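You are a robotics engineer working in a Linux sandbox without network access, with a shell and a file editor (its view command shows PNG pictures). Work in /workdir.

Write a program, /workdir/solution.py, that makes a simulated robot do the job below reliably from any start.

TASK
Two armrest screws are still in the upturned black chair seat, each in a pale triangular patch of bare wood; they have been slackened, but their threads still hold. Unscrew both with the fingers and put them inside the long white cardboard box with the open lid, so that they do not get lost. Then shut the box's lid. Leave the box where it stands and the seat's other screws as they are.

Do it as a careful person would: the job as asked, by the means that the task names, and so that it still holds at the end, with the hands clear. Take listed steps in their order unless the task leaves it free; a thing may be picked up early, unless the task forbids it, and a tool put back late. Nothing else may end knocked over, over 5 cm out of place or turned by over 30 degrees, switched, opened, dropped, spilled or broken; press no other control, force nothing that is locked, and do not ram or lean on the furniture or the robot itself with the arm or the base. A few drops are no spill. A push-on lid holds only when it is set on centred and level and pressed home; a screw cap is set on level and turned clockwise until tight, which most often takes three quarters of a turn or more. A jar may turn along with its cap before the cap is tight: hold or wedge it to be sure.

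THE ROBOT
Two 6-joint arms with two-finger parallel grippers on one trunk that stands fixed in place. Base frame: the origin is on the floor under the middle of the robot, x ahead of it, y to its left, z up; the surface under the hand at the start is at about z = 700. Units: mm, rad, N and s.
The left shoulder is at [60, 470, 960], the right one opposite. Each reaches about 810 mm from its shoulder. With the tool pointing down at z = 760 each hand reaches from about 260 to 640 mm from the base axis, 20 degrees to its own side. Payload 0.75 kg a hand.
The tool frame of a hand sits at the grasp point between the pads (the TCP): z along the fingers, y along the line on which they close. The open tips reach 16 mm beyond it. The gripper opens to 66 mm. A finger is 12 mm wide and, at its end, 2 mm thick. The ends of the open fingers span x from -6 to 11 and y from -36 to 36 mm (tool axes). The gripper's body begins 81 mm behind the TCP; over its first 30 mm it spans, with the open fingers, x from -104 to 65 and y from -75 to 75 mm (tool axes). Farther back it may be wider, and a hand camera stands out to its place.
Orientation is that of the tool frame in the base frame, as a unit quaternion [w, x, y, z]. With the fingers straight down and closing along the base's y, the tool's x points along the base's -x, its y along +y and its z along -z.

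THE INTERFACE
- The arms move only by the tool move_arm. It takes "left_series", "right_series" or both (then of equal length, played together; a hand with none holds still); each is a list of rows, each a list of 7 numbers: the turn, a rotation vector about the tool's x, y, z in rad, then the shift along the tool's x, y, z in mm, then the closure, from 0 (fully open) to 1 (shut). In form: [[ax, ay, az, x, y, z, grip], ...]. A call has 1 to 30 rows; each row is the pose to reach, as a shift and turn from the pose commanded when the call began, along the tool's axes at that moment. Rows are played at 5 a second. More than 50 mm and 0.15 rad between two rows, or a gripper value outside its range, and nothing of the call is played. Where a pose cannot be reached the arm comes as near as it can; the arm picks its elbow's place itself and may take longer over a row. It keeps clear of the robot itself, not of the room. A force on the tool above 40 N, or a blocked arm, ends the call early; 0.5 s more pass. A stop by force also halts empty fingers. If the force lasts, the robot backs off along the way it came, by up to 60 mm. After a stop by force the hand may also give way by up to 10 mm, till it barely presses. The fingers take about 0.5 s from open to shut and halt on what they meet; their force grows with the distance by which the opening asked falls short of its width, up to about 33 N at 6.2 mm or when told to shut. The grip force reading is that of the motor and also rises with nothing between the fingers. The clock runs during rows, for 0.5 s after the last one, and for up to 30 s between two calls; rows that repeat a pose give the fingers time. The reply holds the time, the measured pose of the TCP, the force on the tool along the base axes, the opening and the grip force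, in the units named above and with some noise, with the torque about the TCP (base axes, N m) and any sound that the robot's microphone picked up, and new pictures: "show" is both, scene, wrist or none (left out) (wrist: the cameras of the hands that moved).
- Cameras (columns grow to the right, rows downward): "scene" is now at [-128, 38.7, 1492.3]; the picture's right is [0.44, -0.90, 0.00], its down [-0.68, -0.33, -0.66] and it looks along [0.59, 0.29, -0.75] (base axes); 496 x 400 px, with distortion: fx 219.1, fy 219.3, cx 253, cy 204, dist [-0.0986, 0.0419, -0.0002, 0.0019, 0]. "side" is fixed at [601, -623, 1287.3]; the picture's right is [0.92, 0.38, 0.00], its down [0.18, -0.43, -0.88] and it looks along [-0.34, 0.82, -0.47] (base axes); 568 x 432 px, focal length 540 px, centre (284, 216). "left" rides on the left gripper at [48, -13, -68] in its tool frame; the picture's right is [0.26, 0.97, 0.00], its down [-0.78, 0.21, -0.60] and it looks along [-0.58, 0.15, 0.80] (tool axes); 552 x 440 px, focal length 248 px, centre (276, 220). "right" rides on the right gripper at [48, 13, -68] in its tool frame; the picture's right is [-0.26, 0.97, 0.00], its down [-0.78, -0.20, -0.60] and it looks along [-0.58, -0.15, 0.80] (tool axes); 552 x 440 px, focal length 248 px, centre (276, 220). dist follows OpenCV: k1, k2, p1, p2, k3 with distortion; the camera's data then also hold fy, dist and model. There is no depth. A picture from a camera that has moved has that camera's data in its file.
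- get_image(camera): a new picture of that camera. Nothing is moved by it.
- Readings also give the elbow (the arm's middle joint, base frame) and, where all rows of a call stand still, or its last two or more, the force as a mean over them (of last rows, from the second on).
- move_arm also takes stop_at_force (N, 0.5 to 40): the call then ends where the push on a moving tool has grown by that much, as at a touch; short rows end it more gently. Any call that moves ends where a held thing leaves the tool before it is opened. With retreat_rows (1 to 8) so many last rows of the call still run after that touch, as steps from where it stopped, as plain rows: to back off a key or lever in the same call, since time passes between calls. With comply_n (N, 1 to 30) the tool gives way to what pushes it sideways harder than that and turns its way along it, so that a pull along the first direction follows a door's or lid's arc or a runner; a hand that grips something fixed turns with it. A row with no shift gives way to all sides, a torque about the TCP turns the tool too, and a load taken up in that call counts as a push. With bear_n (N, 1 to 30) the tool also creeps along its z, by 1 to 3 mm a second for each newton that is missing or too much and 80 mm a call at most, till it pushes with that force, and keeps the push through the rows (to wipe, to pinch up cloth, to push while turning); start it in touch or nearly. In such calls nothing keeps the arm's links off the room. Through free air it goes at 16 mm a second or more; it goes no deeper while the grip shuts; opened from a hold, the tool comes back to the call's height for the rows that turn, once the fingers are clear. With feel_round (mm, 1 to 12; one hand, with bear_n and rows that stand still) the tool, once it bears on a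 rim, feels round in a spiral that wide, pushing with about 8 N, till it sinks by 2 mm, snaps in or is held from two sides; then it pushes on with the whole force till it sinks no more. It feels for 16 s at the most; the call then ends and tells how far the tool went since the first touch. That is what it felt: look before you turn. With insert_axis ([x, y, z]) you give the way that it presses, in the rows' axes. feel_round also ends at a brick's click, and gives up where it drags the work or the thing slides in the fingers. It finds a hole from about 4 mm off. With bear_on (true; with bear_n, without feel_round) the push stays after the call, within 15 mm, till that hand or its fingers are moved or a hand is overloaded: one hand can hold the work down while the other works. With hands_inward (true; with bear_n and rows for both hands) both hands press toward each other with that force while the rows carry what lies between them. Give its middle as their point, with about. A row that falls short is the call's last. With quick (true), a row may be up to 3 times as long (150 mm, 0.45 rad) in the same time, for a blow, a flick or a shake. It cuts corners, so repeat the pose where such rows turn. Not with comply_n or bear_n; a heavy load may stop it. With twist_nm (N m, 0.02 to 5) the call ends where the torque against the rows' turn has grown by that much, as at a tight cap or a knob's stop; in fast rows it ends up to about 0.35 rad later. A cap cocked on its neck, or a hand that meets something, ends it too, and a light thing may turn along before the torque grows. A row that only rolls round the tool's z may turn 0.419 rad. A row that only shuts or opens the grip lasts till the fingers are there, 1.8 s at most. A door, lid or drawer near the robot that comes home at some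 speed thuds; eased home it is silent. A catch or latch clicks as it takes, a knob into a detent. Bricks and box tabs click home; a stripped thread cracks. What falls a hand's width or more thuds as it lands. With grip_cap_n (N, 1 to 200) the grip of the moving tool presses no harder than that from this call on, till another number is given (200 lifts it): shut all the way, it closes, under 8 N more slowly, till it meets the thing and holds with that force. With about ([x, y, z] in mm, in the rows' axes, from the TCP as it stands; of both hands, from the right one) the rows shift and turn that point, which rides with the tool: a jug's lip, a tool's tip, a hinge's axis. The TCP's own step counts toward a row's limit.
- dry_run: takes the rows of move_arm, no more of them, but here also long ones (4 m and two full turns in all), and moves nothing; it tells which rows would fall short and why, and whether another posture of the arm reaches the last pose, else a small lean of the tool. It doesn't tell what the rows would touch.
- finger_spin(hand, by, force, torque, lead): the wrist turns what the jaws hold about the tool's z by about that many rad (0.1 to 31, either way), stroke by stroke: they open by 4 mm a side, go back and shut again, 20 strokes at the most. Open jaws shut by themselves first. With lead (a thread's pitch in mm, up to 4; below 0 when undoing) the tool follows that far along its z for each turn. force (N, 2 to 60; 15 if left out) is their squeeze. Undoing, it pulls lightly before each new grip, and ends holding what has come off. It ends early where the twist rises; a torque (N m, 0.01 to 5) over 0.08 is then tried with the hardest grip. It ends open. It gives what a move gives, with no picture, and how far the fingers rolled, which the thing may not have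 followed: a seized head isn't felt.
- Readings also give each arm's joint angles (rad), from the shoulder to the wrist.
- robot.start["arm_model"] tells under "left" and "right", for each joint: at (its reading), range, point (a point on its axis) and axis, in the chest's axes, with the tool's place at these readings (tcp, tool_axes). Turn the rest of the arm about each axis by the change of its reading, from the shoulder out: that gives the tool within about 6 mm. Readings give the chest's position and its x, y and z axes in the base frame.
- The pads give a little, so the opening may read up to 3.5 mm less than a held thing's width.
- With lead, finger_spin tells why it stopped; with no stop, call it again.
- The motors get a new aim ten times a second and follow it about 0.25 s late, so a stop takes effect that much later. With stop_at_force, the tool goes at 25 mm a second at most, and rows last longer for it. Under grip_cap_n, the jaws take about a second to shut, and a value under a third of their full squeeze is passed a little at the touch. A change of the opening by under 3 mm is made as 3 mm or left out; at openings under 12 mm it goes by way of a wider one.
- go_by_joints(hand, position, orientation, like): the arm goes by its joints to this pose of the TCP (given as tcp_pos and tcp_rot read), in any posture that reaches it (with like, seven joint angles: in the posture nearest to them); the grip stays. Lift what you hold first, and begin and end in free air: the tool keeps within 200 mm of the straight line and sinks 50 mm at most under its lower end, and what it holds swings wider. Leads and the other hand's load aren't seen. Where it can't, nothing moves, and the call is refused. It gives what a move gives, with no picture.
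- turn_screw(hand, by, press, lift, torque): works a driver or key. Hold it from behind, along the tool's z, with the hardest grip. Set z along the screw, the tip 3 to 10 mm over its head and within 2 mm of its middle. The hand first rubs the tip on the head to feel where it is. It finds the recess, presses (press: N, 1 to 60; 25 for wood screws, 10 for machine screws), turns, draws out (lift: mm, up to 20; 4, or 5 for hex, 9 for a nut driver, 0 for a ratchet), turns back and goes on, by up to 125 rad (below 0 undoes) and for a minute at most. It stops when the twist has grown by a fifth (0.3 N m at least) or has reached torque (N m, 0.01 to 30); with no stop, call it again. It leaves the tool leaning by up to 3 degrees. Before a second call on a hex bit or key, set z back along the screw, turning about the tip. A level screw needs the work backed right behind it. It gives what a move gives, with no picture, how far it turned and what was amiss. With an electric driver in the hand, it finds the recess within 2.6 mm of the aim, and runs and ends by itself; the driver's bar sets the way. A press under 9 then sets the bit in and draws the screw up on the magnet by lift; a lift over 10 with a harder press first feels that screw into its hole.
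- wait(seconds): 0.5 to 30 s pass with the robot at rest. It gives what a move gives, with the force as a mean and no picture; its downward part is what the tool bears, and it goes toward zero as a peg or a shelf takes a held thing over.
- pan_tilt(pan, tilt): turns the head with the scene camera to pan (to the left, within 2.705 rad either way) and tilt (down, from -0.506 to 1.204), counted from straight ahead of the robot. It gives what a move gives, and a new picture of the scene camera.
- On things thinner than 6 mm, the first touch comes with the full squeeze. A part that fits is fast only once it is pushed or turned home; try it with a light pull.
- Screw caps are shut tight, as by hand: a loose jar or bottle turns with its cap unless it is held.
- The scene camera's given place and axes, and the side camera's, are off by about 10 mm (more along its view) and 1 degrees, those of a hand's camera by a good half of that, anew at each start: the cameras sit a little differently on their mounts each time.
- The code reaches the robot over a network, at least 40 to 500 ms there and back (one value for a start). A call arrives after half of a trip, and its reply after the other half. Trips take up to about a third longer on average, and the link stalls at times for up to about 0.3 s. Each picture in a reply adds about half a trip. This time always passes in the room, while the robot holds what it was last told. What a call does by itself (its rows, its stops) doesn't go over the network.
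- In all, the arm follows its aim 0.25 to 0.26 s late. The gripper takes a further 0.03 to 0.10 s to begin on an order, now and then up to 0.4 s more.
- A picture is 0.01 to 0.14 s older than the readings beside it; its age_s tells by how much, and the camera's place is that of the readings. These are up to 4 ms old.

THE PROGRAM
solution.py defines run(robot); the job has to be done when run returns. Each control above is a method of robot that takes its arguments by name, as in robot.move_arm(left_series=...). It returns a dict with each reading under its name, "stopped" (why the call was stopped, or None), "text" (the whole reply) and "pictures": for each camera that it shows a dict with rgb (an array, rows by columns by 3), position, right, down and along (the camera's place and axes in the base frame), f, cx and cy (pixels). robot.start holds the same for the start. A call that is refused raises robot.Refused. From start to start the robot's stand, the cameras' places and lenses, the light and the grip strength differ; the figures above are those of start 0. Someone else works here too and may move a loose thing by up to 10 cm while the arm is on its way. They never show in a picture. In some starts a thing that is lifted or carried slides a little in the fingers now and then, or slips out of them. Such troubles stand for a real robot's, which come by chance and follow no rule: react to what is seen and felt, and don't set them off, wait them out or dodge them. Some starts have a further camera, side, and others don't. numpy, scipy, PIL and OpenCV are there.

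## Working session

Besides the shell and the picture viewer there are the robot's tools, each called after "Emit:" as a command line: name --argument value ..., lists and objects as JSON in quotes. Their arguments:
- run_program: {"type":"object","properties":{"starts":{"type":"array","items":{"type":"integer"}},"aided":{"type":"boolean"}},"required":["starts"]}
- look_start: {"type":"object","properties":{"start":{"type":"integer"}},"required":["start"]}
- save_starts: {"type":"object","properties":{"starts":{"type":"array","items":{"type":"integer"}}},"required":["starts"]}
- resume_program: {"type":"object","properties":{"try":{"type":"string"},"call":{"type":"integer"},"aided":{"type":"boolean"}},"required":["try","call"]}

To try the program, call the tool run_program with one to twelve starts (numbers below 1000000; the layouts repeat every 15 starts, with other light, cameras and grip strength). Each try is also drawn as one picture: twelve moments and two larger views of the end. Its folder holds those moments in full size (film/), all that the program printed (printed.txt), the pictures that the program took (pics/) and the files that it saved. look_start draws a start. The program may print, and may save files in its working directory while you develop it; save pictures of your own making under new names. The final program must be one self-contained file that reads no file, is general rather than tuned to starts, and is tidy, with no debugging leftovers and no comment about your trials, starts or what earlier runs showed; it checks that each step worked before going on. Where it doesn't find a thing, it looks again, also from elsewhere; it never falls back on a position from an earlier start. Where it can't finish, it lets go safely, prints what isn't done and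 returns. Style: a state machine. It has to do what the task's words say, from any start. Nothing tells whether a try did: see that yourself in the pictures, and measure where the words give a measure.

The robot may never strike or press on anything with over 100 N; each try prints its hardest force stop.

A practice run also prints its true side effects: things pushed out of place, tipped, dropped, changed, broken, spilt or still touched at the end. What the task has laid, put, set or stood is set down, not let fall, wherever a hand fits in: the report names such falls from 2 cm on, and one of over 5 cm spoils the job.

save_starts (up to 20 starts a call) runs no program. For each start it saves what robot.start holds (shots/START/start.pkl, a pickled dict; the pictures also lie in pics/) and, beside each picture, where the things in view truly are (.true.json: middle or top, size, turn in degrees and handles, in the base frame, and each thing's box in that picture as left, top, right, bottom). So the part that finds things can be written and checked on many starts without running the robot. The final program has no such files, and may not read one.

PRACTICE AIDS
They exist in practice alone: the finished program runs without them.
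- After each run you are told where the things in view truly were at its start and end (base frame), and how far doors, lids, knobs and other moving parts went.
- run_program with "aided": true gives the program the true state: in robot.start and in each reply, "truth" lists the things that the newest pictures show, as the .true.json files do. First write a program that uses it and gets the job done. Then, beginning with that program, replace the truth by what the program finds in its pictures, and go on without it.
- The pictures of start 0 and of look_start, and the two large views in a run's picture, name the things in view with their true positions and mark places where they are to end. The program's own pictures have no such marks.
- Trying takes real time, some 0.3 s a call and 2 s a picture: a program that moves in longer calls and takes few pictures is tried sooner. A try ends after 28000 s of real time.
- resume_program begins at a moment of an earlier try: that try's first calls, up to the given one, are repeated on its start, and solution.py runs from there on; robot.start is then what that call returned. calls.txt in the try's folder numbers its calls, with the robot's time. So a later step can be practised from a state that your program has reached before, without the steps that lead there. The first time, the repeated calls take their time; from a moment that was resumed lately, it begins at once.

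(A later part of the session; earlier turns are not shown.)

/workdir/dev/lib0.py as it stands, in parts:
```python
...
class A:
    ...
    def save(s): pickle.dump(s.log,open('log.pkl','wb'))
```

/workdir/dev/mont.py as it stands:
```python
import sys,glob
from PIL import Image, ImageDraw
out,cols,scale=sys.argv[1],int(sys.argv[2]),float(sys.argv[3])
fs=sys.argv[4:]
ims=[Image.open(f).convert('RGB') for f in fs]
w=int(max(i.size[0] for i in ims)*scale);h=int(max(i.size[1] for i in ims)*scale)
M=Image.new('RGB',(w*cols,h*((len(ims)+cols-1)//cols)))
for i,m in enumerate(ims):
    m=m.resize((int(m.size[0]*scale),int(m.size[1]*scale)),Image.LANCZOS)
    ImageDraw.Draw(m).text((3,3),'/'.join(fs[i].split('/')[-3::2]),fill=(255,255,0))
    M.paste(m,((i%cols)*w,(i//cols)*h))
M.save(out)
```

Emit:
run_program --starts '[0,1,2,3,4,5,6,7,8,9,10,14]' --aided true

```text
start 0: the program ran to its end; ended at 24 s after 10 calls; force stops 0; side effects: none; picture: runs/004_start0/film.png
truly, at the start (base frame, mm): chair seat middle [463.0, 246.0, 728.0], turned -90.0 degrees; long white box lid middle [350.0, 29.0, 814.0], turned to 150.0 degrees (shut 0.0, open 150.0); armrest screw middle [287.0, 195.0, 762.0], turned -90.0 degrees; armrest screw middle [287.0, 310.0, 762.0], turned -90.0 degrees; plate screw middle [393.0, 160.0, 750.0], turned -90.0 degrees; plate screw middle [393.0, 365.0, 750.0], turned -90.0 degrees; long white box middle [350.0, -80.0, 742.0], turned 0.0 degrees; plate screw middle [535.0, 160.0, 750.0], turned -90.0 degrees; plate screw middle [535.0, 365.0, 750.0], turned -90.0 degrees
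truly, at the end (base frame, mm): chair seat middle [463.0, 246.0, 728.0], turned -90.0 degrees; long white box lid middle [350.0, 29.0, 814.0], turned to 150.0 degrees (shut 0.0, open 150.0); armrest screw middle [287.0, 195.0, 762.0], turned -90.0 degrees; armrest screw middle [287.0, 310.0, 762.0], turned -90.0 degrees; plate screw middle [393.0, 365.0, 750.0], turned -90.0 degrees; corner screw middle [300.0, 76.0, 750.0], turned -90.0 degrees; plate screw middle [535.0, 160.0, 750.0], turned -90.0 degrees; plate screw middle [535.0, 365.0, 750.0], turned -90.0 degrees; long white box middle [350.0, -80.0, 742.0], turned 0.0 degrees
truly, parts that move: long white box lid turns from 0 (shut) to 150 (open) degrees: 150 at the start, 150 to 150 on the way, 150 at the end; tilt lock lever slides from 0 (shut) to 20 (open) mm: 0 at the start, 0 to 0 on the way, 0 at the end
park       t=2.4 p=[ 299.6 -326.2 1049.7] err=[-0.4  3.8 -0.3] z=[-0.57 -0.34] F=[10.5, 6.8, 7.2] T=[-0.28, 0.31, -0.01] w=65.9 ff=0.1 stop=None
box66      t=5.4 p=[343.3 -37.4 938.2] err=[3.3 2.6 8.2] z=[ 0.57 -0.46] F=[-4.6, 10.4, 0.1] T=[-0.35, -0.13, -0.02] w=65.9 ff=0.0 stop=None
box0.4     t=7.5 p=[342.8 -36.8 926.4] err= z=[0.   0.69] F=[2.1, -3.4, 1.3] T=[0.41, 0.2, 0.0] w=39.9 ff=0.1 stop=None
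box0.6     t=9.8 p=[342.8 -37.  934.3] err= z=[0.34 0.11] F=[-3.1, 5.7, 1.8] T=[-0.32, -0.26, 0.01] w=26.0 ff=0.1 stop=None
box0.8     t=11.9 p=[342.6 -36.9 933.7] err= z=[0.34 0.23] F=[-0.1, 0.4, 3.2] T=[0.31, 0.13, -0.02] w=13.0 ff=0.1 stop=None
hov        t=15.6 p=[315.8 251.  940.1] err=[-1.7 -1.  -9.9] z=[-1.15  0.46] F=[11.6, -10.9, 0.6] T=[0.3, 0.26, 0.0] w=65.5 ff=0.1 stop=None
roll0      t=17.1 p=[317.2 252.5 949.1] err=[-0.3  0.5 -0.9] z=[ 0.12 -0.46] F=[9.4, -8.8, -3.4] T=[-0.34, -0.2, 0.07] w=65.5 ff=0.1 stop=None
roll       t=19.3 p=[316.4 254.1 950. ] err= z=[-0.08 -0.22] F=[7.6, -6.7, -2.4] T=[0.13, 0.11, 0.04] w=65.5 ff=0.0 stop=None
roll       t=21.4 p=[315.6 253.3 950.2] err= z=[ 0.08 -0.22] F=[6.5, -5.6, -3.4] T=[-0.06, -0.03, -0.01] w=65.5 ff=0.1 stop=None
roll       t=23.6 p=[315.1 253.6 950.5] err= z=[-0.11 -0.23] F=[8.4, -6.9, -3.1] T=[0.12, 0.05, 0.0] w=65.5 ff=0.0 stop=None

start 1: the program ran to its end; ended at 24 s after 10 calls; force stops 0; side effects: none; picture: runs/004_start1/film.png
truly, at the start (base frame, mm): chair seat middle [513.0, 346.0, 728.0], turned -90.0 degrees; long white box lid middle [400.0, 129.0, 814.0], turned to 150.0 degrees (shut 0.0, open 150.0); long white box middle [400.0, 20.0, 742.0], turned 0.0 degrees; armrest screw middle [337.0, 295.0, 762.0], turned -90.0 degrees; plate screw middle [443.0, 260.0, 750.0], turned -90.0 degrees; armrest screw middle [337.0, 410.0, 762.0], turned -90.0 degrees
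truly, at the end (base frame, mm): chair seat middle [513.0, 346.0, 728.0], turned -90.0 degrees; long white box lid middle [400.0, 129.0, 814.0], turned to 150.0 degrees (shut 0.0, open 150.0); armrest screw middle [337.0, 295.0, 762.0], turned -90.0 degrees; armrest screw middle [337.0, 410.0, 762.0], turned -90.0 degrees; plate screw middle [443.0, 260.0, 750.0], turned -90.0 degrees; plate screw middle [443.0, 465.0, 750.0], turned -90.0 degrees; plate screw middle [585.0, 260.0, 750.0], turned -90.0 degrees; plate screw middle [585.0, 465.0, 750.0], turned -90.0 degrees; long white box middle [400.0, 20.0, 742.0], turned 0.0 degrees; tilt lock lever middle [616.0, 644.0, 721.0], slid to 0.0 (shut 0.0, open 20.0)
truly, parts that move: long white box lid turns from 0 (shut) to 150 (open) degrees: 150 at the start, 150 to 150 on the way, 150 at the end; tilt lock lever slides from 0 (shut) to 20 (open) mm: 0 at the start, 0 to 0 on the way, 0 at the end
park       t=2.8 p=[ 303.6 -327.9 1048.5] err=[ 3.6  2.1 -1.5] z=[-0.23  0.23] F=[11.1, 6.5, 4.1] T=[0.16, -0.41, -0.04] w=66.0 ff=0.3 stop=None
box66      t=5.9 p=[390.2  61.4 932.4] err=[0.2 1.4 2.4] z=[0.   0.11] F=[-11.7, 17.6, -2.0] T=[0.25, 0.05, -0.02] w=66.0 ff=0.0 stop=None
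box0.4     t=8.1 p=[390.1  60.9 932.1] err= z=[0. 0.] F=[-11.6, 13.7, -0.4] T=[0.14, 0.15, -0.02] w=39.9 ff=0.0 stop=None
box0.6     t=10.4 p=[390.   60.6 932. ] err= z=[0. 0.] F=[-9.3, 12.4, -1.0] T=[0.05, 0.14, -0.04] w=26.1 ff=0.1 stop=None
box0.8     t=12.6 p=[390.   60.1 932. ] err= z=[0. 0.] F=[-8.2, 11.5, -0.2] T=[0.06, 0.09, 0.01] w=12.9 ff=0.0 stop=None
hov        t=16.0 p=[365.  349.3 942.5] err=[-2.5 -2.7 -7.5] z=[-1.15 -0.  ] F=[12.9, -6.1, -0.6] T=[0.16, 0.33, 0.06] w=66.0 ff=0.0 stop=None
roll0      t=17.4 p=[366.2 352.5 947.8] err=[-1.3  0.5 -2.2] z=[-0.23  0.  ] F=[5.6, -2.6, -7.0] T=[-0.21, -0.32, 0.07] w=66.0 ff=0.0 stop=None
roll       t=19.6 p=[366.7 354.1 948.5] err= z=[-0.19 -0.18] F=[2.3, -2.0, -5.5] T=[-0.01, -0.09, 0.02] w=66.0 ff=0.1 stop=None
roll       t=21.8 p=[367.1 354.4 949. ] err= z=[-0.11 -0.04] F=[5.4, -2.5, -2.4] T=[0.04, 0.39, 0.03] w=66.0 ff=0.1 stop=None
roll       t=23.9 p=[367.4 354.3 949.9] err= z=[ 0.   -0.11] F=[-0.9, 0.7, -6.9] T=[-0.13, -0.35, 0.04] w=66.0 ff=0.1 stop=None

start 2: the program ran to its end; ended at 23 s after 10 calls; force stops 0; side effects: none; picture: runs/004_start2/film.png
truly, at the start (base frame, mm): chair seat middle [513.0, 296.0, 728.0], turned -90.0 degrees; long white box lid middle [400.0, 79.0, 814.0], turned to 150.0 degrees (shut 0.0, open 150.0); long white box middle [400.0, -30.0, 742.0], turned 0.0 degrees; corner screw middle [350.0, 126.0, 750.0], turned -90.0 degrees; armrest screw middle [337.0, 245.0, 762.0], turned -90.0 degrees; armrest screw middle [337.0, 360.0, 762.0], turned -90.0 degrees; plate screw middle [443.0, 210.0, 750.0], turned -90.0 degrees; plate screw middle [443.0, 415.0, 750.0], turned -90.0 degrees; plate screw middle [585.0, 210.0, 750.0], turned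 -90.0 degrees; plate screw middle [585.0, 415.0, 750.0], turned -90.0 degrees
truly, at the end (base frame, mm): chair seat middle [513.0, 296.0, 728.0], turned -90.0 degrees; long white box lid middle [400.0, 79.0, 814.0], turned to 150.0 degrees (shut 0.0, open 150.0); armrest screw middle [337.0, 360.0, 762.0], turned -90.0 degrees; armrest screw middle [337.0, 245.0, 762.0], turned -90.0 degrees; plate screw middle [443.0, 210.0, 750.0], turned -90.0 degrees; plate screw middle [443.0, 415.0, 750.0], turned -90.0 degrees; corner screw middle [350.0, 126.0, 750.0], turned -90.0 degrees; plate screw middle [585.0, 210.0, 750.0], turned -90.0 degrees; plate screw middle [585.0, 415.0, 750.0], turned -90.0 degrees; long white box middle [400.0, -30.0, 742.0], turned 0.0 degrees; tilt lock lever middle [616.0, 594.0, 721.0], slid to 0.0 (shut 0.0, open 20.0)
truly, parts that move: long white box lid turns from 0 (shut) to 150 (open) degrees: 150 at the start, 150 to 150 on the way, 150 at the end; tilt lock lever slides from 0 (shut) to 20 (open) mm: 0 at the start, 0 to 0 on the way, 0 at the end
park       t=2.6 p=[ 302.2 -327.  1047.5] err=[ 2.2  3.  -2.5] z=[-0.23  0.34] F=[11.6, 7.5, 4.3] T=[0.15, -0.38, -0.02] w=66.1 ff=0.1 stop=None
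box66      t=6.0 p=[391.5  12.  931.5] err=[1.5 2.  1.5] z=[ 0.11 -0.  ] F=[-19.0, 26.7, -6.3] T=[-0.44, -0.27, -0.04] w=66.1 ff=0.0 stop=None
box0.4     t=8.2 p=[391.9  11.3 931.9] err= z=[ 0.11 -0.11] F=[-17.7, 23.9, -5.6] T=[-0.38, -0.17, -0.02] w=39.9 ff=0.0 stop=None
box0.6     t=10.1 p=[391.8  11.2 929.2] err= z=[-0.    0.34] F=[-4.2, 8.3, -0.7] T=[-0.06, 0.01, 0.0] w=25.8 ff=0.1 stop=None
box0.8     t=12.2 p=[391.5  11.6 929.9] err= z=[-0.    0.34] F=[-15.6, 22.4, -6.2] T=[-0.4, -0.17, -0.03] w=12.9 ff=0.1 stop=None
hov        t=15.6 p=[367.4 298.7 944. ] err=[-0.1 -3.3 -6. ] z=[-0.92  0.23] F=[8.7, -6.5, -1.1] T=[0.06, -0.11, 0.0] w=65.7 ff=0.1 stop=None
roll0      t=17.0 p=[367.8 302.1 950.4] err=[0.3 0.1 0.4] z=[ 0.   -0.34] F=[13.7, -7.3, 0.0] T=[0.12, 0.05, -0.04] w=65.7 ff=0.1 stop=None
roll       t=19.1 p=[367.7 302.5 950.3] err= z=[ 0.03 -0.25] F=[11.2, -5.9, 1.3] T=[0.05, 0.28, 0.09] w=65.7 ff=0.1 stop=None
roll       t=21.2 p=[367.2 302.8 949.8] err= z=[ 0.08 -0.22] F=[11.0, -7.0, -0.5] T=[0.12, 0.07, -0.03] w=65.7 ff=0.0 stop=None
roll       t=23.4 p=[367.1 302.9 949.9] err= z=[ 0.12 -0.23] F=[9.6, -6.4, -1.7] T=[-0.08, -0.02, 0.06] w=65.7 ff=0.0 stop=None

start 3: the program ran to its end; ended at 23 s after 10 calls; force stops 0; side effects: none; picture: runs/004_start3/film.png
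truly, at the start (base frame, mm): chair seat middle [462.0, 246.0, 728.0], turned -90.0 degrees; long white box lid middle [350.0, 29.0, 814.0], turned to 150.0 degrees (shut 0.0, open 150.0); long white box middle [350.0, -80.0, 742.0], turned 0.0 degrees; corner screw middle [300.0, 76.0, 750.0], turned -90.0 degrees; armrest screw middle [287.0, 195.0, 762.0], turned -90.0 degrees; armrest screw middle [287.0, 310.0, 762.0], turned -90.0 degrees; plate screw middle [393.0, 160.0, 750.0], turned -90.0 degrees; plate screw middle [393.0, 365.0, 750.0], turned -90.0 degrees; plate screw middle [535.0, 160.0, 750.0], turned -90.0 degrees; plate screw middle [535.0, 365.0, 750.0], turned -90.0 degrees
truly, at the end (base frame, mm): chair seat middle [462.0, 246.0, 728.0], turned -90.0 degrees; long white box lid middle [350.0, 29.0, 814.0], turned to 150.0 degrees (shut 0.0, open 150.0); armrest screw middle [287.0, 195.0, 762.0], turned -90.0 degrees; armrest screw middle [287.0, 310.0, 762.0], turned -90.0 degrees; plate screw middle [393.0, 160.0, 750.0], turned -90.0 degrees; plate screw middle [393.0, 365.0, 750.0], turned -90.0 degrees; corner screw middle [300.0, 76.0, 750.0], turned -90.0 degrees; plate screw middle [535.0, 160.0, 750.0], turned -90.0 degrees; plate screw middle [535.0, 365.0, 750.0], turned -90.0 degrees; long white box middle [350.0, -80.0, 742.0], turned 0.0 degrees; tilt lock lever middle [566.0, 544.0, 721.0], slid to 0.0 (shut 0.0, open 20.0)
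truly, parts that move: long white box lid turns from 0 (shut) to 150 (open) degrees: 150 at the start, 150 to 150 on the way, 150 at the end; tilt lock lever slides from 0 (shut) to 20 (open) mm: 0 at the start, 0 to 0 on the way, 0 at the end
park       t=2.1 p=[ 301.5 -328.5 1048.7] err=[ 1.5  1.5 -1.3] z=[-0.23 -0.11] F=[10.3, 7.7, 2.8] T=[0.17, -0.44, -0.05] w=66.0 ff=0.1 stop=None
box66      t=5.6 p=[340.8 -40.1 932.7] err=[ 0.8 -0.1  2.7] z=[ 0.46 -0.57] F=[2.5, -1.6, 5.0] T=[-0.04, 0.14, -0.05] w=66.0 ff=0.1 stop=None
box0.4     t=7.7 p=[339.8 -38.8 919.1] err= z=[0.11 0.92] F=[7.0, -12.1, 2.4] T=[0.27, 0.25, -0.04] w=40.0 ff=0.2 stop=None
box0.6     t=9.7 p=[339.4 -39.1 917.2] err= z=[0.   0.92] F=[8.9, -16.8, 2.7] T=[0.28, 0.25, -0.02] w=26.0 ff=0.2 stop=None
box0.8     t=11.8 p=[339.5 -38.9 917.1] err= z=[0.   1.03] F=[7.3, -12.8, 1.1] T=[0.1, 0.1, -0.03] w=13.0 ff=0.0 stop=None
hov        t=15.1 p=[316.9 249.1 953.8] err=[ 0.4 -2.9  3.8] z=[-0.46 -0.34] F=[10.8, -10.7, 2.1] T=[0.28, 0.2, -0.01] w=66.0 ff=0.0 stop=None
roll0      t=16.4 p=[317.7 252.9 949.4] err=[ 1.2  0.9 -0.6] z=[-0.   -0.11] F=[12.6, -9.5, 1.0] T=[0.18, 0.38, 0.02] w=66.0 ff=0.2 stop=None
roll       t=18.5 p=[317.4 253.4 949.4] err= z=[-0.19 -0.18] F=[10.9, -9.7, 0.8] T=[0.12, 0.04, -0.01] w=66.0 ff=0.0 stop=None
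roll       t=20.5 p=[317.6 253.6 949.5] err= z=[ 0.08 -0.22] F=[8.1, -8.2, -3.5] T=[-0.13, -0.37, -0.05] w=66.0 ff=0.1 stop=None
roll       t=22.5 p=[317.3 253.6 949.5] err= z=[ 0.   -0.34] F=[7.9, -7.3, -1.2] T=[0.06, 0.11, 0.07] w=66.0 ff=0.1 stop=None

start 4: the program ran to its end; ended at 27 s after 10 calls; force stops 0; side effects: none; picture: runs/004_start4/film.png
truly, at the start (base frame, mm): chair seat middle [512.0, 346.0, 728.0], turned -90.0 degrees; long white box lid middle [400.0, 129.0, 814.0], turned to 150.0 degrees (shut 0.0, open 150.0); long white box middle [400.0, 20.0, 742.0], turned 0.0 degrees; armrest screw middle [337.0, 410.0, 762.0], turned -90.0 degrees; armrest screw middle [337.0, 295.0, 762.0], turned -90.0 degrees; plate screw middle [443.0, 465.0, 750.0], turned -90.0 degrees; plate screw middle [443.0, 260.0, 750.0], turned -90.0 degrees; plate screw middle [585.0, 465.0, 750.0], turned -90.0 degrees; plate screw middle [585.0, 260.0, 750.0], turned -90.0 degrees
truly, at the end (base frame, mm): chair seat middle [512.0, 346.0, 728.0], turned -90.0 degrees; long white box lid middle [400.0, 129.0, 814.0], turned to 150.0 degrees (shut 0.0, open 150.0); armrest screw middle [337.0, 410.0, 762.0], turned -90.0 degrees; armrest screw middle [337.0, 295.0, 762.0], turned -90.0 degrees; plate screw middle [443.0, 260.0, 750.0], turned -90.0 degrees; plate screw middle [443.0, 465.0, 750.0], turned -90.0 degrees; corner screw middle [350.0, 176.0, 750.0], turned -90.0 degrees; plate screw middle [585.0, 260.0, 750.0], turned -90.0 degrees; plate screw middle [585.0, 465.0, 750.0], turned -90.0 degrees; long white box middle [400.0, 20.0, 742.0], turned 0.0 degrees; tilt lock lever middle [616.0, 644.0, 721.0], slid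 to 0.0 (shut 0.0, open 20.0)
truly, parts that move: long white box lid turns from 0 (shut) to 150 (open) degrees: 150 at the start, 150 to 150 on the way, 150 at the end; tilt lock lever slides from 0 (shut) to 20 (open) mm: 0 at the start, 0 to 0 on the way, 0 at the end
park       t=3.1 p=[ 302.7 -328.8 1048.9] err=[ 2.7  1.2 -1.1] z=[-0.34  0.46] F=[11.3, 9.7, 4.7] T=[-0.04, -0.17, -0.06] w=66.0 ff=0.1 stop=None
box66      t=7.1 p=[391.5  60.3 930.3] err=[1.5 0.3 0.3] z=[0.34 0.34] F=[-14.0, 17.9, -4.0] T=[-0.31, -0.15, -0.04] w=66.0 ff=0.1 stop=None
box0.4     t=9.6 p=[391.6  60.  930.4] err= z=[0.34 0.34] F=[-10.3, 12.3, -1.2] T=[0.0, -0.16, -0.01] w=40.0 ff=0.0 stop=None
box0.6     t=12.0 p=[391.9  60.3 930.5] err= z=[0.34 0.57] F=[-6.7, 7.8, 0.2] T=[0.06, -0.07, -0.01] w=25.9 ff=0.1 stop=None
box0.8     t=14.3 p=[391.9  60.  930.1] err= z=[0.34 0.46] F=[-3.7, 4.3, 0.8] T=[0.09, -0.06, 0.02] w=13.0 ff=0.1 stop=None
hov        t=17.9 p=[364.6 350.4 940.4] err=[-1.9 -1.6 -9.6] z=[-0.92  0.34] F=[14.3, -5.0, 0.1] T=[0.23, 0.28, 0.01] w=66.0 ff=0.1 stop=None
roll0      t=19.6 p=[364.4 354.  947.6] err=[-2.1  2.  -2.4] z=[-0.34 -0.11] F=[3.2, -2.0, -8.4] T=[-0.01, -0.35, 0.0] w=66.0 ff=0.2 stop=None
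roll       t=21.9 p=[365.5 354.3 951. ] err= z=[-0.44 -0.21] F=[-1.2, -0.2, -7.6] T=[-0.16, -0.16, 0.11] w=66.0 ff=0.1 stop=None
roll       t=24.3 p=[366.1 354.4 951.8] err= z=[-0.39 -0.26] F=[0.5, -1.8, -6.2] T=[-0.05, -0.09, -0.03] w=66.0 ff=0.0 stop=None
roll       t=26.7 p=[366.6 354.  952. ] err= z=[-0.23 -0.46] F=[3.4, -2.0, -4.1] T=[0.07, -0.01, -0.07] w=66.0 ff=0.0 stop=None

start 5: the program ran to its end; ended at 24 s after 10 calls; force stops 0; side effects: none; picture: runs/004_start5/film.png
truly, at the start (base frame, mm): chair seat middle [512.0, 296.0, 728.0], turned -90.0 degrees; long white box lid middle [400.0, 79.0, 814.0], turned to 150.0 degrees (shut 0.0, open 150.0); long white box middle [400.0, -30.0, 742.0], turned 0.0 degrees; armrest screw middle [337.0, 245.0, 762.0], turned -90.0 degrees; corner screw middle [350.0, 126.0, 750.0], turned -90.0 degrees; plate screw middle [443.0, 210.0, 750.0], turned -90.0 degrees; armrest screw middle [337.0, 360.0, 762.0], turned -90.0 degrees; plate screw middle [443.0, 415.0, 750.0], turned -90.0 degrees; plate screw middle [585.0, 210.0, 750.0], turned -90.0 degrees; plate screw middle [585.0, 415.0, 750.0], turned -90.0 degrees
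truly, at the end (base frame, mm): chair seat middle [512.0, 296.0, 728.0], turned -90.0 degrees; long white box lid middle [400.0, 79.0, 814.0], turned to 150.0 degrees (shut 0.0, open 150.0); armrest screw middle [337.0, 360.0, 762.0], turned -90.0 degrees; armrest screw middle [337.0, 245.0, 762.0], turned -90.0 degrees; plate screw middle [443.0, 415.0, 750.0], turned -90.0 degrees; corner screw middle [350.0, 126.0, 750.0], turned -90.0 degrees; plate screw middle [585.0, 210.0, 750.0], turned -90.0 degrees; plate screw middle [585.0, 415.0, 750.0], turned -90.0 degrees; long white box middle [400.0, -30.0, 742.0], turned 0.0 degrees; tilt lock lever middle [616.0, 594.0, 721.0], slid to 0.0 (shut 0.0, open 20.0)
truly, parts that move: long white box lid turns from 0 (shut) to 150 (open) degrees: 150 at the start, 150 to 150 on the way, 150 at the end; tilt lock lever slides from 0 (shut) to 20 (open) mm: 0 at the start, 0 to 0 on the way, 0 at the end
park       t=2.4 p=[ 302.7 -329.1 1047.6] err=[ 2.7  0.9 -2.4] z=[-0.34  0.34] F=[10.2, 6.6, 3.3] T=[0.17, -0.43, -0.03] w=65.9 ff=0.1 stop=None
box66      t=5.5 p=[391.2  10.7 932.6] err=[1.2 0.7 2.6] z=[ 0.11 -0.11] F=[-15.8, 24.0, -5.6] T=[-0.31, -0.19, -0.04] w=65.9 ff=0.0 stop=None
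box0.4     t=7.7 p=[391.4  10.3 931.6] err= z=[ 0.23 -0.23] F=[4.2, -4.5, 5.3] T=[0.25, 0.27, -0.02] w=39.9 ff=0.1 stop=None
box0.6     t=9.8 p=[391.4  11.3 932.9] err= z=[0.23 0.11] F=[-15.1, 21.7, -4.9] T=[-0.34, -0.11, -0.04] w=26.0 ff=0.0 stop=None
box0.8     t=12.2 p=[390.8  10.5 930.3] err= z=[0.23 0.23] F=[-9.1, 13.1, -1.5] T=[-0.17, 0.0, -0.01] w=13.0 ff=0.0 stop=None
hov        t=15.6 p=[365.8 300.2 941.4] err=[-0.7 -1.8 -8.6] z=[-1.03  0.23] F=[12.8, -8.8, -0.3] T=[0.24, 0.24, -0.01] w=65.5 ff=0.1 stop=None
roll0      t=17.1 p=[365.8 302.1 947.2] err=[-0.7  0.1 -2.8] z=[-0.46  0.  ] F=[4.0, -3.3, -6.9] T=[-0.17, -0.33, 0.02] w=65.5 ff=0.1 stop=None
roll       t=19.3 p=[366.2 303.6 948.6] err= z=[-0.36  0.01] F=[1.3, -0.6, -7.3] T=[-0.12, -0.33, -0.01] w=65.5 ff=0.1 stop=None
roll       t=21.4 p=[365.9 303.6 949.5] err= z=[-0.43 -0.16] F=[4.8, -2.4, -6.0] T=[-0.16, -0.18, -0.03] w=65.5 ff=0.1 stop=None
roll       t=23.6 p=[366.5 303.4 950.4] err= z=[-0.23 -0.34] F=[2.4, -2.6, -6.5] T=[-0.07, -0.25, -0.02] w=65.5 ff=0.1 stop=None

start 6: the program ran to its end; ended at 24 s after 10 calls; force stops 0; side effects: none; picture: runs/004_start6/film.png
truly, at the start (base frame, mm): chair seat middle [463.0, 246.0, 728.0], turned -90.0 degrees; long white box lid middle [350.0, 29.0, 814.0], turned to 150.0 degrees (shut 0.0, open 150.0); plate screw middle [393.0, 160.0, 750.0], turned -90.0 degrees; armrest screw middle [287.0, 195.0, 762.0], turned -90.0 degrees; armrest screw middle [287.0, 310.0, 762.0], turned -90.0 degrees; plate screw middle [535.0, 160.0, 750.0], turned -90.0 degrees; plate screw middle [393.0, 365.0, 750.0], turned -90.0 degrees; long white box middle [350.0, -80.0, 742.0], turned 0.0 degrees
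truly, at the end (base frame, mm): chair seat middle [463.0, 246.0, 728.0], turned -90.0 degrees; long white box lid middle [350.0, 29.0, 814.0], turned to 150.0 degrees (shut 0.0, open 150.0); armrest screw middle [287.0, 195.0, 762.0], turned -90.0 degrees; armrest screw middle [287.0, 310.0, 762.0], turned -90.0 degrees; plate screw middle [393.0, 160.0, 750.0], turned -90.0 degrees; corner screw middle [300.0, 76.0, 750.0], turned -90.0 degrees; plate screw middle [535.0, 160.0, 750.0], turned -90.0 degrees; plate screw middle [535.0, 365.0, 750.0], turned -90.0 degrees; long white box middle [350.0, -80.0, 742.0], turned 0.0 degrees
truly, parts that move: long white box lid turns from 0 (shut) to 150 (open) degrees: 150 at the start, 150 to 150 on the way, 150 at the end; tilt lock lever slides from 0 (shut) to 20 (open) mm: 0 at the start, 0 to 0 on the way, 0 at the end
park       t=2.4 p=[ 302.9 -331.4 1047.2] err=[ 2.9 -1.4 -2.8] z=[-0.8   0.11] F=[11.0, 7.7, 5.6] T=[-0.28, 0.23, -0.02] w=65.9 ff=0.1 stop=None
box66      t=5.3 p=[341.7 -39.  934.8] err=[1.7 1.  4.8] z=[ 0.57 -0.46] F=[-4.9, 7.7, -0.2] T=[-0.4, -0.16, -0.04] w=65.9 ff=0.1 stop=None
box0.4     t=7.5 p=[341.  -38.2 932.4] err= z=[0.34 0.11] F=[-5.6, 10.5, -0.5] T=[-0.3, -0.26, 0.01] w=40.2 ff=0.1 stop=None
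box0.6     t=9.9 p=[340.7 -38.6 932.9] err= z=[0.46 0.11] F=[-4.7, 9.7, 0.4] T=[-0.37, -0.1, -0.05] w=26.1 ff=0.0 stop=None
box0.8     t=12.1 p=[340.1 -38.7 931. ] err= z=[0.23 0.23] F=[0.9, -3.4, 2.7] T=[0.36, 0.1, 0.03] w=12.9 ff=0.0 stop=None
hov        t=15.5 p=[319.2 250.7 944.1] err=[ 1.7 -1.3 -5.9] z=[-0.92  0.34] F=[12.0, -11.3, 1.1] T=[0.33, 0.26, 0.0] w=65.9 ff=0.1 stop=None
roll0      t=17.0 p=[317.1 252.4 949.9] err=[-0.4  0.4 -0.1] z=[ 0.23 -0.46] F=[11.6, -9.7, 0.7] T=[0.1, 0.25, 0.04] w=65.9 ff=0.0 stop=None
roll       t=19.2 p=[315.5 252.3 949.7] err= z=[ 0.21 -0.44] F=[7.7, -8.4, -0.6] T=[0.09, -0.07, 0.03] w=65.9 ff=0.1 stop=None
roll       t=21.4 p=[315.6 252.7 949.9] err= z=[ 0.23 -0.28] F=[5.5, -4.5, -2.0] T=[0.11, 0.02, -0.06] w=65.9 ff=0.1 stop=None
roll       t=23.5 p=[315.1 252.3 950.1] err= z=[ 0.23 -0.34] F=[4.5, -4.5, -2.9] T=[0.05, -0.03, -0.01] w=65.9 ff=0.1 stop=None

start 7: the program ran to its end; ended at 26 s after 10 calls; force stops 0; side effects: none; picture: runs/004_start7/film.png
truly, at the start (base frame, mm): chair seat middle [512.0, 346.0, 728.0], turned -90.0 degrees; long white box lid middle [400.0, 129.0, 814.0], turned to 150.0 degrees (shut 0.0, open 150.0); long white box middle [400.0, 20.0, 742.0], turned 0.0 degrees; plate screw middle [443.0, 465.0, 750.0], turned -90.0 degrees; armrest screw middle [337.0, 410.0, 762.0], turned -90.0 degrees; plate screw middle [443.0, 260.0, 750.0], turned -90.0 degrees; plate screw middle [585.0, 465.0, 750.0], turned -90.0 degrees; plate screw middle [585.0, 260.0, 750.0], turned -90.0 degrees
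truly, at the end (base frame, mm): chair seat middle [512.0, 346.0, 728.0], turned -90.0 degrees; long white box lid middle [400.0, 129.0, 814.0], turned to 150.0 degrees (shut 0.0, open 150.0); armrest screw middle [337.0, 410.0, 762.0], turned -90.0 degrees; armrest screw middle [337.0, 295.0, 762.0], turned -90.0 degrees; plate screw middle [443.0, 260.0, 750.0], turned -90.0 degrees; plate screw middle [443.0, 465.0, 750.0], turned -90.0 degrees; corner screw middle [350.0, 176.0, 750.0], turned -90.0 degrees; plate screw middle [585.0, 260.0, 750.0], turned -90.0 degrees; plate screw middle [585.0, 465.0, 750.0], turned -90.0 degrees; long white box middle [400.0, 20.0, 742.0], turned 0.0 degrees; tilt lock lever middle [616.0, 644.0, 721.0], slid to 0.0 (shut 0.0, open 20.0)
truly, parts that move: long white box lid turns from 0 (shut) to 150 (open) degrees: 150 at the start, 150 to 150 on the way, 150 at the end; tilt lock lever slides from 0 (shut) to 20 (open) mm: 0 at the start, 0 to 0 on the way, 0 at the end
park       t=3.1 p=[ 301.9 -328.5 1049.2] err=[ 1.9  1.5 -0.8] z=[-0.11  0.69] F=[12.4, 6.7, 4.9] T=[0.11, -0.43, -0.05] w=65.9 ff=0.1 stop=None
box66      t=7.0 p=[390.9  62.7 929.9] err=[ 0.9  2.7 -0.1] z=[0.   0.46] F=[-13.3, 17.4, -5.0] T=[-0.36, -0.16, -0.01] w=65.9 ff=0.1 stop=None
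box0.4     t=9.7 p=[391.   62.3 930. ] err= z=[0.11 0.46] F=[-7.2, 9.9, -1.4] T=[-0.05, 0.06, -0.05] w=40.0 ff=0.0 stop=None
box0.6     t=12.0 p=[391.   61.9 930.2] err= z=[0.11 0.46] F=[-7.9, 10.0, -0.4] T=[-0.07, 0.08, 0.01] w=25.9 ff=0.1 stop=None
box0.8     t=14.3 p=[390.9  61.9 929.9] err= z=[0.11 0.46] F=[0.7, -0.5, 2.9] T=[0.14, 0.24, -0.03] w=12.9 ff=0.0 stop=None
hov        t=17.8 p=[366.4 348.  944.9] err=[-0.1 -4.  -5.1] z=[-0.57  0.  ] F=[11.9, -6.7, 0.2] T=[0.09, 0.03, 0.01] w=65.5 ff=0.0 stop=None
roll0      t=19.3 p=[366.4 352.4 949.3] err=[-0.1  0.4 -0.7] z=[ 0.11 -0.11] F=[12.5, -5.0, 0.2] T=[-0.09, -0.02, 0.0] w=65.5 ff=0.1 stop=None
roll       t=21.6 p=[366.  353.5 949.8] err= z=[ 0.07 -0.15] F=[9.4, -4.0, 0.2] T=[0.07, 0.31, 0.03] w=65.5 ff=0.1 stop=None
roll       t=23.9 p=[366.2 353.9 949.9] err= z=[ 0.04 -0.11] F=[5.8, -1.2, -2.7] T=[-0.1, -0.24, -0.04] w=65.5 ff=0.0 stop=None
roll       t=26.2 p=[366.  354.  949.9] err= z=[ 0.12 -0.23] F=[11.3, -3.1, 0.5] T=[0.06, 0.4, 0.06] w=65.5 ff=0.1 stop=None

start 8: the program ran to its end; ended at 23 s after 10 calls; force stops 0; side effects: none; picture: runs/004_start8/film.png
truly, at the start (base frame, mm): chair seat middle [512.0, 296.0, 728.0], turned -90.0 degrees; long white box lid middle [400.0, 79.0, 814.0], turned to 150.0 degrees (shut 0.0, open 150.0); long white box middle [400.0, -30.0, 742.0], turned 0.0 degrees; armrest screw middle [337.0, 245.0, 762.0], turned -90.0 degrees; corner screw middle [350.0, 126.0, 750.0], turned -90.0 degrees; armrest screw middle [337.0, 360.0, 762.0], turned -90.0 degrees; plate screw middle [443.0, 210.0, 750.0], turned -90.0 degrees; plate screw middle [443.0, 415.0, 750.0], turned -90.0 degrees; plate screw middle [585.0, 210.0, 750.0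], turned -90.0 degrees; plate screw middle [585.0, 415.0, 750.0], turned -90.0 degrees
truly, at the end (base frame, mm): chair seat middle [512.0, 296.0, 728.0], turned -90.0 degrees; long white box lid middle [400.0, 79.0, 814.0], turned to 150.0 degrees (shut 0.0, open 150.0); armrest screw middle [337.0, 245.0, 762.0], turned -90.0 degrees; armrest screw middle [337.0, 360.0, 762.0], turned -90.0 degrees; plate screw middle [443.0, 210.0, 750.0], turned -90.0 degrees; plate screw middle [443.0, 415.0, 750.0], turned -90.0 degrees; corner screw middle [350.0, 126.0, 750.0], turned -90.0 degrees; plate screw middle [585.0, 210.0, 750.0], turned -90.0 degrees; plate screw middle [585.0, 415.0, 750.0], turned -90.0 degrees; long white box middle [400.0, -30.0, 742.0], turned 0.0 degrees; tilt lock lever middle [616.0, 594.0, 721.0], slid to 0.0 (shut 0.0, open 20.0)
truly, parts that move: long white box lid turns from 0 (shut) to 150 (open) degrees: 150 at the start, 150 to 150 on the way, 150 at the end; tilt lock lever slides from 0 (shut) to 20 (open) mm: 0 at the start, 0 to 0 on the way, 0 at the end
park       t=2.4 p=[ 305.3 -328.  1048. ] err=[ 5.3  2.  -2. ] z=[-0.34  0.34] F=[10.4, 7.1, 3.6] T=[0.09, -0.31, -0.04] w=66.0 ff=0.1 stop=None
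box66      t=5.6 p=[392.6  11.6 931.6] err=[2.6 1.6 1.6] z=[-0.11  0.23] F=[-8.5, 13.4, -0.4] T=[0.02, 0.1, -0.04] w=66.0 ff=0.1 stop=None
box0.4     t=7.7 p=[392.3  10.9 931.1] err= z=[0.11 0.11] F=[4.2, -5.2, 4.9] T=[0.2, 0.26, -0.01] w=40.0 ff=0.0 stop=None
box0.6     t=9.8 p=[392.3  10.8 930.7] err= z=[0.11 0.23] F=[-0.8, 1.7, 2.2] T=[0.23, 0.23, 0.0] w=26.0 ff=0.2 stop=None
box0.8     t=11.9 p=[392.1  11.2 929.1] err= z=[0.11 0.34] F=[-5.1, 7.3, -0.6] T=[-0.01, 0.06, -0.01] w=13.0 ff=0.1 stop=None
hov        t=15.2 p=[364.1 299.8 945.1] err=[-2.4 -2.2 -4.9] z=[-1.03  0.11] F=[12.2, -6.5, 0.5] T=[0.22, 0.24, 0.0] w=66.0 ff=0.0 stop=None
roll0      t=16.7 p=[366.  301.7 949.4] err=[-0.5 -0.3 -0.6] z=[-0.23 -0.34] F=[10.6, -6.6, -0.1] T=[0.05, 0.25, 0.09] w=66.0 ff=0.1 stop=None
roll       t=18.8 p=[367.1 302.9 949.2] err= z=[ 0.18 -0.19] F=[12.9, -6.6, 1.1] T=[0.16, 0.26, -0.01] w=66.0 ff=0.2 stop=None
roll       t=20.9 p=[366.2 303.2 949. ] err= z=[ 0.04 -0.11] F=[5.4, -2.4, -2.7] T=[0.04, -0.13, -0.08] w=66.0 ff=0.0 stop=None
roll       t=22.9 p=[366.1 303.3 949.3] err= z=[ 0.11 -0.11] F=[5.9, -2.8, -2.8] T=[0.18, 0.19, 0.01] w=66.0 ff=0.0 stop=None

start 9: the program ran to its end; ended at 28 s after 10 calls; force stops 0; side effects: none; picture: runs/004_start9/film.png
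truly, at the start (base frame, mm): chair seat middle [513.0, 346.0, 728.0], turned -90.0 degrees; long white box lid middle [400.0, 129.0, 814.0], turned to 150.0 degrees (shut 0.0, open 150.0); plate screw middle [443.0, 465.0, 750.0], turned -90.0 degrees; armrest screw middle [337.0, 410.0, 762.0], turned -90.0 degrees; armrest screw middle [337.0, 295.0, 762.0], turned -90.0 degrees; plate screw middle [443.0, 260.0, 750.0], turned -90.0 degrees; plate screw middle [585.0, 465.0, 750.0], turned -90.0 degrees; long white box middle [400.0, 20.0, 742.0], turned 0.0 degrees; plate screw middle [585.0, 260.0, 750.0], turned -90.0 degrees; tilt lock lever middle [616.0, 644.0, 721.0], slid to 0.0 (shut 0.0, open 20.0)
truly, at the end (base frame, mm): chair seat middle [513.0, 346.0, 728.0], turned -90.0 degrees; long white box lid middle [400.0, 129.0, 814.0], turned to 150.0 degrees (shut 0.0, open 150.0); armrest screw middle [337.0, 410.0, 762.0], turned -90.0 degrees; armrest screw middle [337.0, 295.0, 762.0], turned -90.0 degrees; plate screw middle [443.0, 260.0, 750.0], turned -90.0 degrees; plate screw middle [443.0, 465.0, 750.0], turned -90.0 degrees; corner screw middle [350.0, 176.0, 750.0], turned -90.0 degrees; plate screw middle [585.0, 260.0, 750.0], turned -90.0 degrees; plate screw middle [585.0, 465.0, 750.0], turned -90.0 degrees; long white box middle [400.0, 20.0, 742.0], turned 0.0 degrees; tilt lock lever middle [616.0, 644.0, 721.0], slid to 0.0 (shut 0.0, open 20.0)
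truly, parts that move: long white box lid turns from 0 (shut) to 150 (open) degrees: 150 at the start, 150 to 150 on the way, 150 at the end; tilt lock lever slides from 0 (shut) to 20 (open) mm: 0 at the start, 0 to 0 on the way, 0 at the end
park       t=3.0 p=[ 302.2 -330.3 1046.5] err=[ 2.2 -0.3 -3.5] z=[-0.69  0.23] F=[11.1, 8.5, 4.8] T=[-0.16, 0.08, -0.01] w=66.0 ff=0.0 stop=None
box66      t=7.1 p=[391.   61.9 933.2] err=[1.  1.9 3.2] z=[0.23 0.34] F=[-13.5, 17.8, -3.9] T=[-0.34, -0.13, -0.02] w=66.0 ff=0.1 stop=None
box0.4     t=9.7 p=[390.9  60.8 932.9] err= z=[0.69 0.46] F=[-0.9, 2.0, 2.1] T=[0.28, 0.14, -0.02] w=40.0 ff=0.0 stop=None
box0.6     t=12.2 p=[390.9  60.6 932.5] err= z=[0.69 0.46] F=[-0.4, 1.1, 3.0] T=[0.25, 0.19, 0.0] w=25.9 ff=0.0 stop=None
box0.8     t=14.7 p=[390.9  60.6 932.1] err= z=[0.69 0.46] F=[-0.9, 0.8, 2.8] T=[0.24, 0.2, -0.02] w=13.0 ff=0.0 stop=None
hov        t=18.5 p=[366.3 349.2 940.5] err=[-1.2 -2.8 -9.5] z=[-1.49  0.34] F=[13.7, -6.1, -1.0] T=[0.18, 0.2, -0.02] w=65.5 ff=0.0 stop=None
roll0      t=20.2 p=[366.9 351.9 949.5] err=[-0.6 -0.1 -0.5] z=[ 0.   -0.34] F=[12.1, -5.7, -2.8] T=[-0.03, -0.01, 0.05] w=65.5 ff=0.0 stop=None
roll       t=22.8 p=[367.2 353.7 950.3] err= z=[ 0.21 -0.44] F=[6.9, -3.2, -4.0] T=[-0.04, -0.29, 0.02] w=65.5 ff=0.1 stop=None
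roll       t=25.3 p=[367.3 354.2 950.6] err= z=[ 0.16 -0.43] F=[8.9, -2.7, -3.6] T=[-0.07, -0.16, 0.0] w=65.5 ff=0.1 stop=None
roll       t=27.8 p=[367.  354.8 950.8] err= z=[ 0.23 -0.34] F=[5.7, -2.4, -2.0] T=[0.08, -0.05, 0.01] w=65.5 ff=0.1 stop=None

start 10: the program ran to its end; ended at 24 s after 10 calls; force stops 0; side effects: none; picture: runs/004_start10/film.png
truly, at the start (base frame, mm): chair seat middle [513.0, 296.0, 728.0], turned -90.0 degrees; long white box lid middle [400.0, 79.0, 814.0], turned to 150.0 degrees (shut 0.0, open 150.0); long white box middle [400.0, -30.0, 742.0], turned 0.0 degrees; corner screw middle [350.0, 126.0, 750.0], turned -90.0 degrees; armrest screw middle [337.0, 245.0, 762.0], turned -90.0 degrees; plate screw middle [443.0, 210.0, 750.0], turned -90.0 degrees; armrest screw middle [337.0, 360.0, 762.0], turned -90.0 degrees; plate screw middle [443.0, 415.0, 750.0], turned -90.0 degrees
truly, at the end (base frame, mm): chair seat middle [513.0, 296.0, 728.0], turned -90.0 degrees; long white box lid middle [400.0, 79.0, 814.0], turned to 150.0 degrees (shut 0.0, open 150.0); armrest screw middle [337.0, 360.0, 762.0], turned -90.0 degrees; armrest screw middle [337.0, 245.0, 762.0], turned -90.0 degrees; plate screw middle [443.0, 210.0, 750.0], turned -90.0 degrees; plate screw middle [443.0, 415.0, 750.0], turned -90.0 degrees; corner screw middle [350.0, 126.0, 750.0], turned -90.0 degrees; plate screw middle [585.0, 210.0, 750.0], turned -90.0 degrees; plate screw middle [585.0, 415.0, 750.0], turned -90.0 degrees; long white box middle [400.0, -30.0, 742.0], turned 0.0 degrees; tilt lock lever middle [616.0, 594.0, 721.0], slid to 0.0 (shut 0.0, open 20.0)
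truly, parts that move: long white box lid turns from 0 (shut) to 150 (open) degrees: 150 at the start, 150 to 150 on the way, 150 at the end; tilt lock lever slides from 0 (shut) to 20 (open) mm: 0 at the start, 0 to 0 on the way, 0 at the end
park       t=2.7 p=[ 304.3 -326.1 1050.8] err=[4.3 3.9 0.8] z=[-0.23  0.23] F=[11.5, 8.3, 4.8] T=[0.06, -0.25, -0.04] w=66.0 ff=0.0 stop=None
box66      t=6.2 p=[391.   13.  930.1] err=[1.  3.  0.1] z=[ 0.11 -0.11] F=[-16.8, 25.1, -4.6] T=[-0.34, -0.18, -0.02] w=66.0 ff=0.0 stop=None
box0.4     t=8.4 p=[391.3  12.8 930. ] err= z=[0.23 0.  ] F=[-15.4, 21.8, -4.3] T=[-0.01, 0.1, -0.02] w=40.1 ff=0.0 stop=None
box0.6     t=10.5 p=[391.   12.8 929.9] err= z=[ 0.11 -0.11] F=[0.0, 0.5, 4.1] T=[0.33, 0.13, -0.01] w=25.8 ff=0.1 stop=None
box0.8     t=12.7 p=[391.2  13.  929.5] err= z=[0.11 0.  ] F=[-2.3, 4.2, 1.6] T=[0.14, 0.23, 0.01] w=12.9 ff=0.1 stop=None
hov        t=16.1 p=[364.2 297.8 947. ] err=[-3.3 -4.2 -3. ] z=[-1.03  0.46] F=[10.2, -6.2, -3.1] T=[-0.05, -0.36, 0.0] w=65.6 ff=0.1 stop=None
roll0      t=17.5 p=[367.9 301.1 948.9] err=[ 0.4 -0.9 -1.1] z=[-0.11 -0.11] F=[13.0, -8.6, 0.1] T=[0.18, 0.37, 0.05] w=65.6 ff=0.2 stop=None
roll       t=19.7 p=[368.5 301.7 949.2] err= z=[-0.04 -0.11] F=[10.4, -5.0, -0.2] T=[0.04, 0.42, 0.07] w=65.6 ff=0.1 stop=None
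roll       t=21.8 p=[368.5 301.8 949.4] err= z=[-0.07 -0.15] F=[2.5, -2.4, -2.2] T=[0.19, 0.12, -0.06] w=65.6 ff=0.0 stop=None
roll       t=24.0 p=[369.1 302.4 949.7] err= z=[ 0.12 -0.34] F=[6.4, -4.0, -1.0] T=[0.22, 0.2, 0.03] w=65.6 ff=0.1 stop=None

start 14: the program ran to its end; ended at 27 s after 10 calls; force stops 0; side effects: none; picture: runs/004_start14/film.png
truly, at the start (base frame, mm): chair seat middle [512.0, 296.0, 728.0], turned -90.0 degrees; long white box lid middle [400.0, 79.0, 814.0], turned to 150.0 degrees (shut 0.0, open 150.0); long white box middle [400.0, -30.0, 742.0], turned 0.0 degrees; corner screw middle [350.0, 126.0, 750.0], turned -90.0 degrees; armrest screw middle [337.0, 245.0, 762.0], turned -90.0 degrees; plate screw middle [443.0, 210.0, 750.0], turned -90.0 degrees; armrest screw middle [337.0, 360.0, 762.0], turned -90.0 degrees; plate screw middle [443.0, 415.0, 750.0], turned -90.0 degrees; plate screw middle [585.0, 210.0, 750.0], turned -90.0 degrees
truly, at the end (base frame, mm): chair seat middle [512.0, 296.0, 728.0], turned -90.0 degrees; long white box lid middle [400.0, 79.0, 814.0], turned to 150.0 degrees (shut 0.0, open 150.0); armrest screw middle [337.0, 245.0, 762.0], turned -90.0 degrees; armrest screw middle [337.0, 360.0, 762.0], turned -90.0 degrees; plate screw middle [443.0, 210.0, 750.0], turned -90.0 degrees; plate screw middle [443.0, 415.0, 750.0], turned -90.0 degrees; plate screw middle [585.0, 210.0, 750.0], turned -90.0 degrees; plate screw middle [585.0, 415.0, 750.0], turned -90.0 degrees; long white box middle [400.0, -30.0, 742.0], turned 0.0 degrees
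truly, parts that move: long white box lid turns from 0 (shut) to 150 (open) degrees: 150 at the start, 150 to 150 on the way, 150 at the end
park       t=2.7 p=[ 304.  -329.3 1047.3] err=[ 4.   0.7 -2.7] z=[-0.23  0.34] F=[9.8, 7.2, 3.1] T=[0.11, -0.35, -0.03] w=66.0 ff=0.1 stop=None
box66      t=6.1 p=[392.2   7.9 936.2] err=[ 2.2 -2.1  6.2] z=[ 0.34 -0.69] F=[-3.9, 5.1, 2.6] T=[-0.19, -0.23, -0.02] w=66.0 ff=0.0 stop=None
box0.4     t=8.6 p=[391.9   8.  935.2] err= z=[ 0.23 -0.57] F=[-0.5, 1.6, 3.5] T=[0.14, 0.02, -0.03] w=40.0 ff=0.0 stop=None
box0.6     t=11.0 p=[391.4   8.  934.9] err= z=[ 0.23 -0.46] F=[-4.1, 6.5, 1.6] T=[-0.11, -0.14, -0.03] w=26.0 ff=0.1 stop=None
box0.8     t=13.4 p=[391.1   8.2 934.6] err= z=[ 0.11 -0.34] F=[-11.7, 15.3, -2.8] T=[-0.24, -0.23, -0.03] w=13.0 ff=0.1 stop=None
hov        t=17.1 p=[363.6 301.6 940.8] err=[-2.9 -0.4 -9.2] z=[-1.49  0.46] F=[12.6, -8.5, -0.6] T=[0.25, 0.3, -0.01] w=66.0 ff=0.0 stop=None
roll0      t=18.9 p=[364.9 303.7 948.1] err=[-1.6  1.7 -1.9] z=[-0.34  0.34] F=[5.3, -3.1, -6.2] T=[-0.01, -0.04, 0.04] w=66.0 ff=0.0 stop=None
roll       t=21.4 p=[365.5 304.  948.9] err= z=[-0.25 -0.03] F=[4.3, -3.0, -3.3] T=[0.21, 0.33, 0.0] w=66.0 ff=0.0 stop=None
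roll       t=24.0 p=[366.2 304.6 949.4] err= z=[-0.04  0.11] F=[5.4, -2.3, -3.7] T=[0.17, 0.2, -0.03] w=66.0 ff=0.1 stop=None
roll       t=26.5 p=[366.7 304.7 949.7] err= z=[0.23 0.12] F=[8.9, -4.1, -1.9] T=[0.0, 0.16, 0.08] w=66.0 ff=0.0 stop=None
```

```bash
cd /workdir
ls runs/004_start1/pics/*left.png; python3 - <<'E'
import pickle,numpy as np
from PIL import Image
S=[0,1,2,3,4,5,6,7,8,9,10,14]
M=Image.new('RGB',(552*4,440*3))
for i,s in enumerate(S):
    L=dict(pickle.load(open(f'runs/004_start{s}/log.pkl','rb')))
    M.paste(Image.fromarray(L['box0.4']['pictures']['left']['rgb']),(i%4*552,i//4*440))
M.save('m.png')
E
```

```text
runs/004_start1/pics/000_left.png
runs/004_start1/pics/002_left.png
runs/004_start1/pics/004_left.png
runs/004_start1/pics/005_left.png
runs/004_start1/pics/006_left.png
runs/004_start1/pics/009_left.png
runs/004_start1/pics/010_left.png
runs/004_start1/pics/012_left.png
runs/004_start1/pics/013_left.png
```

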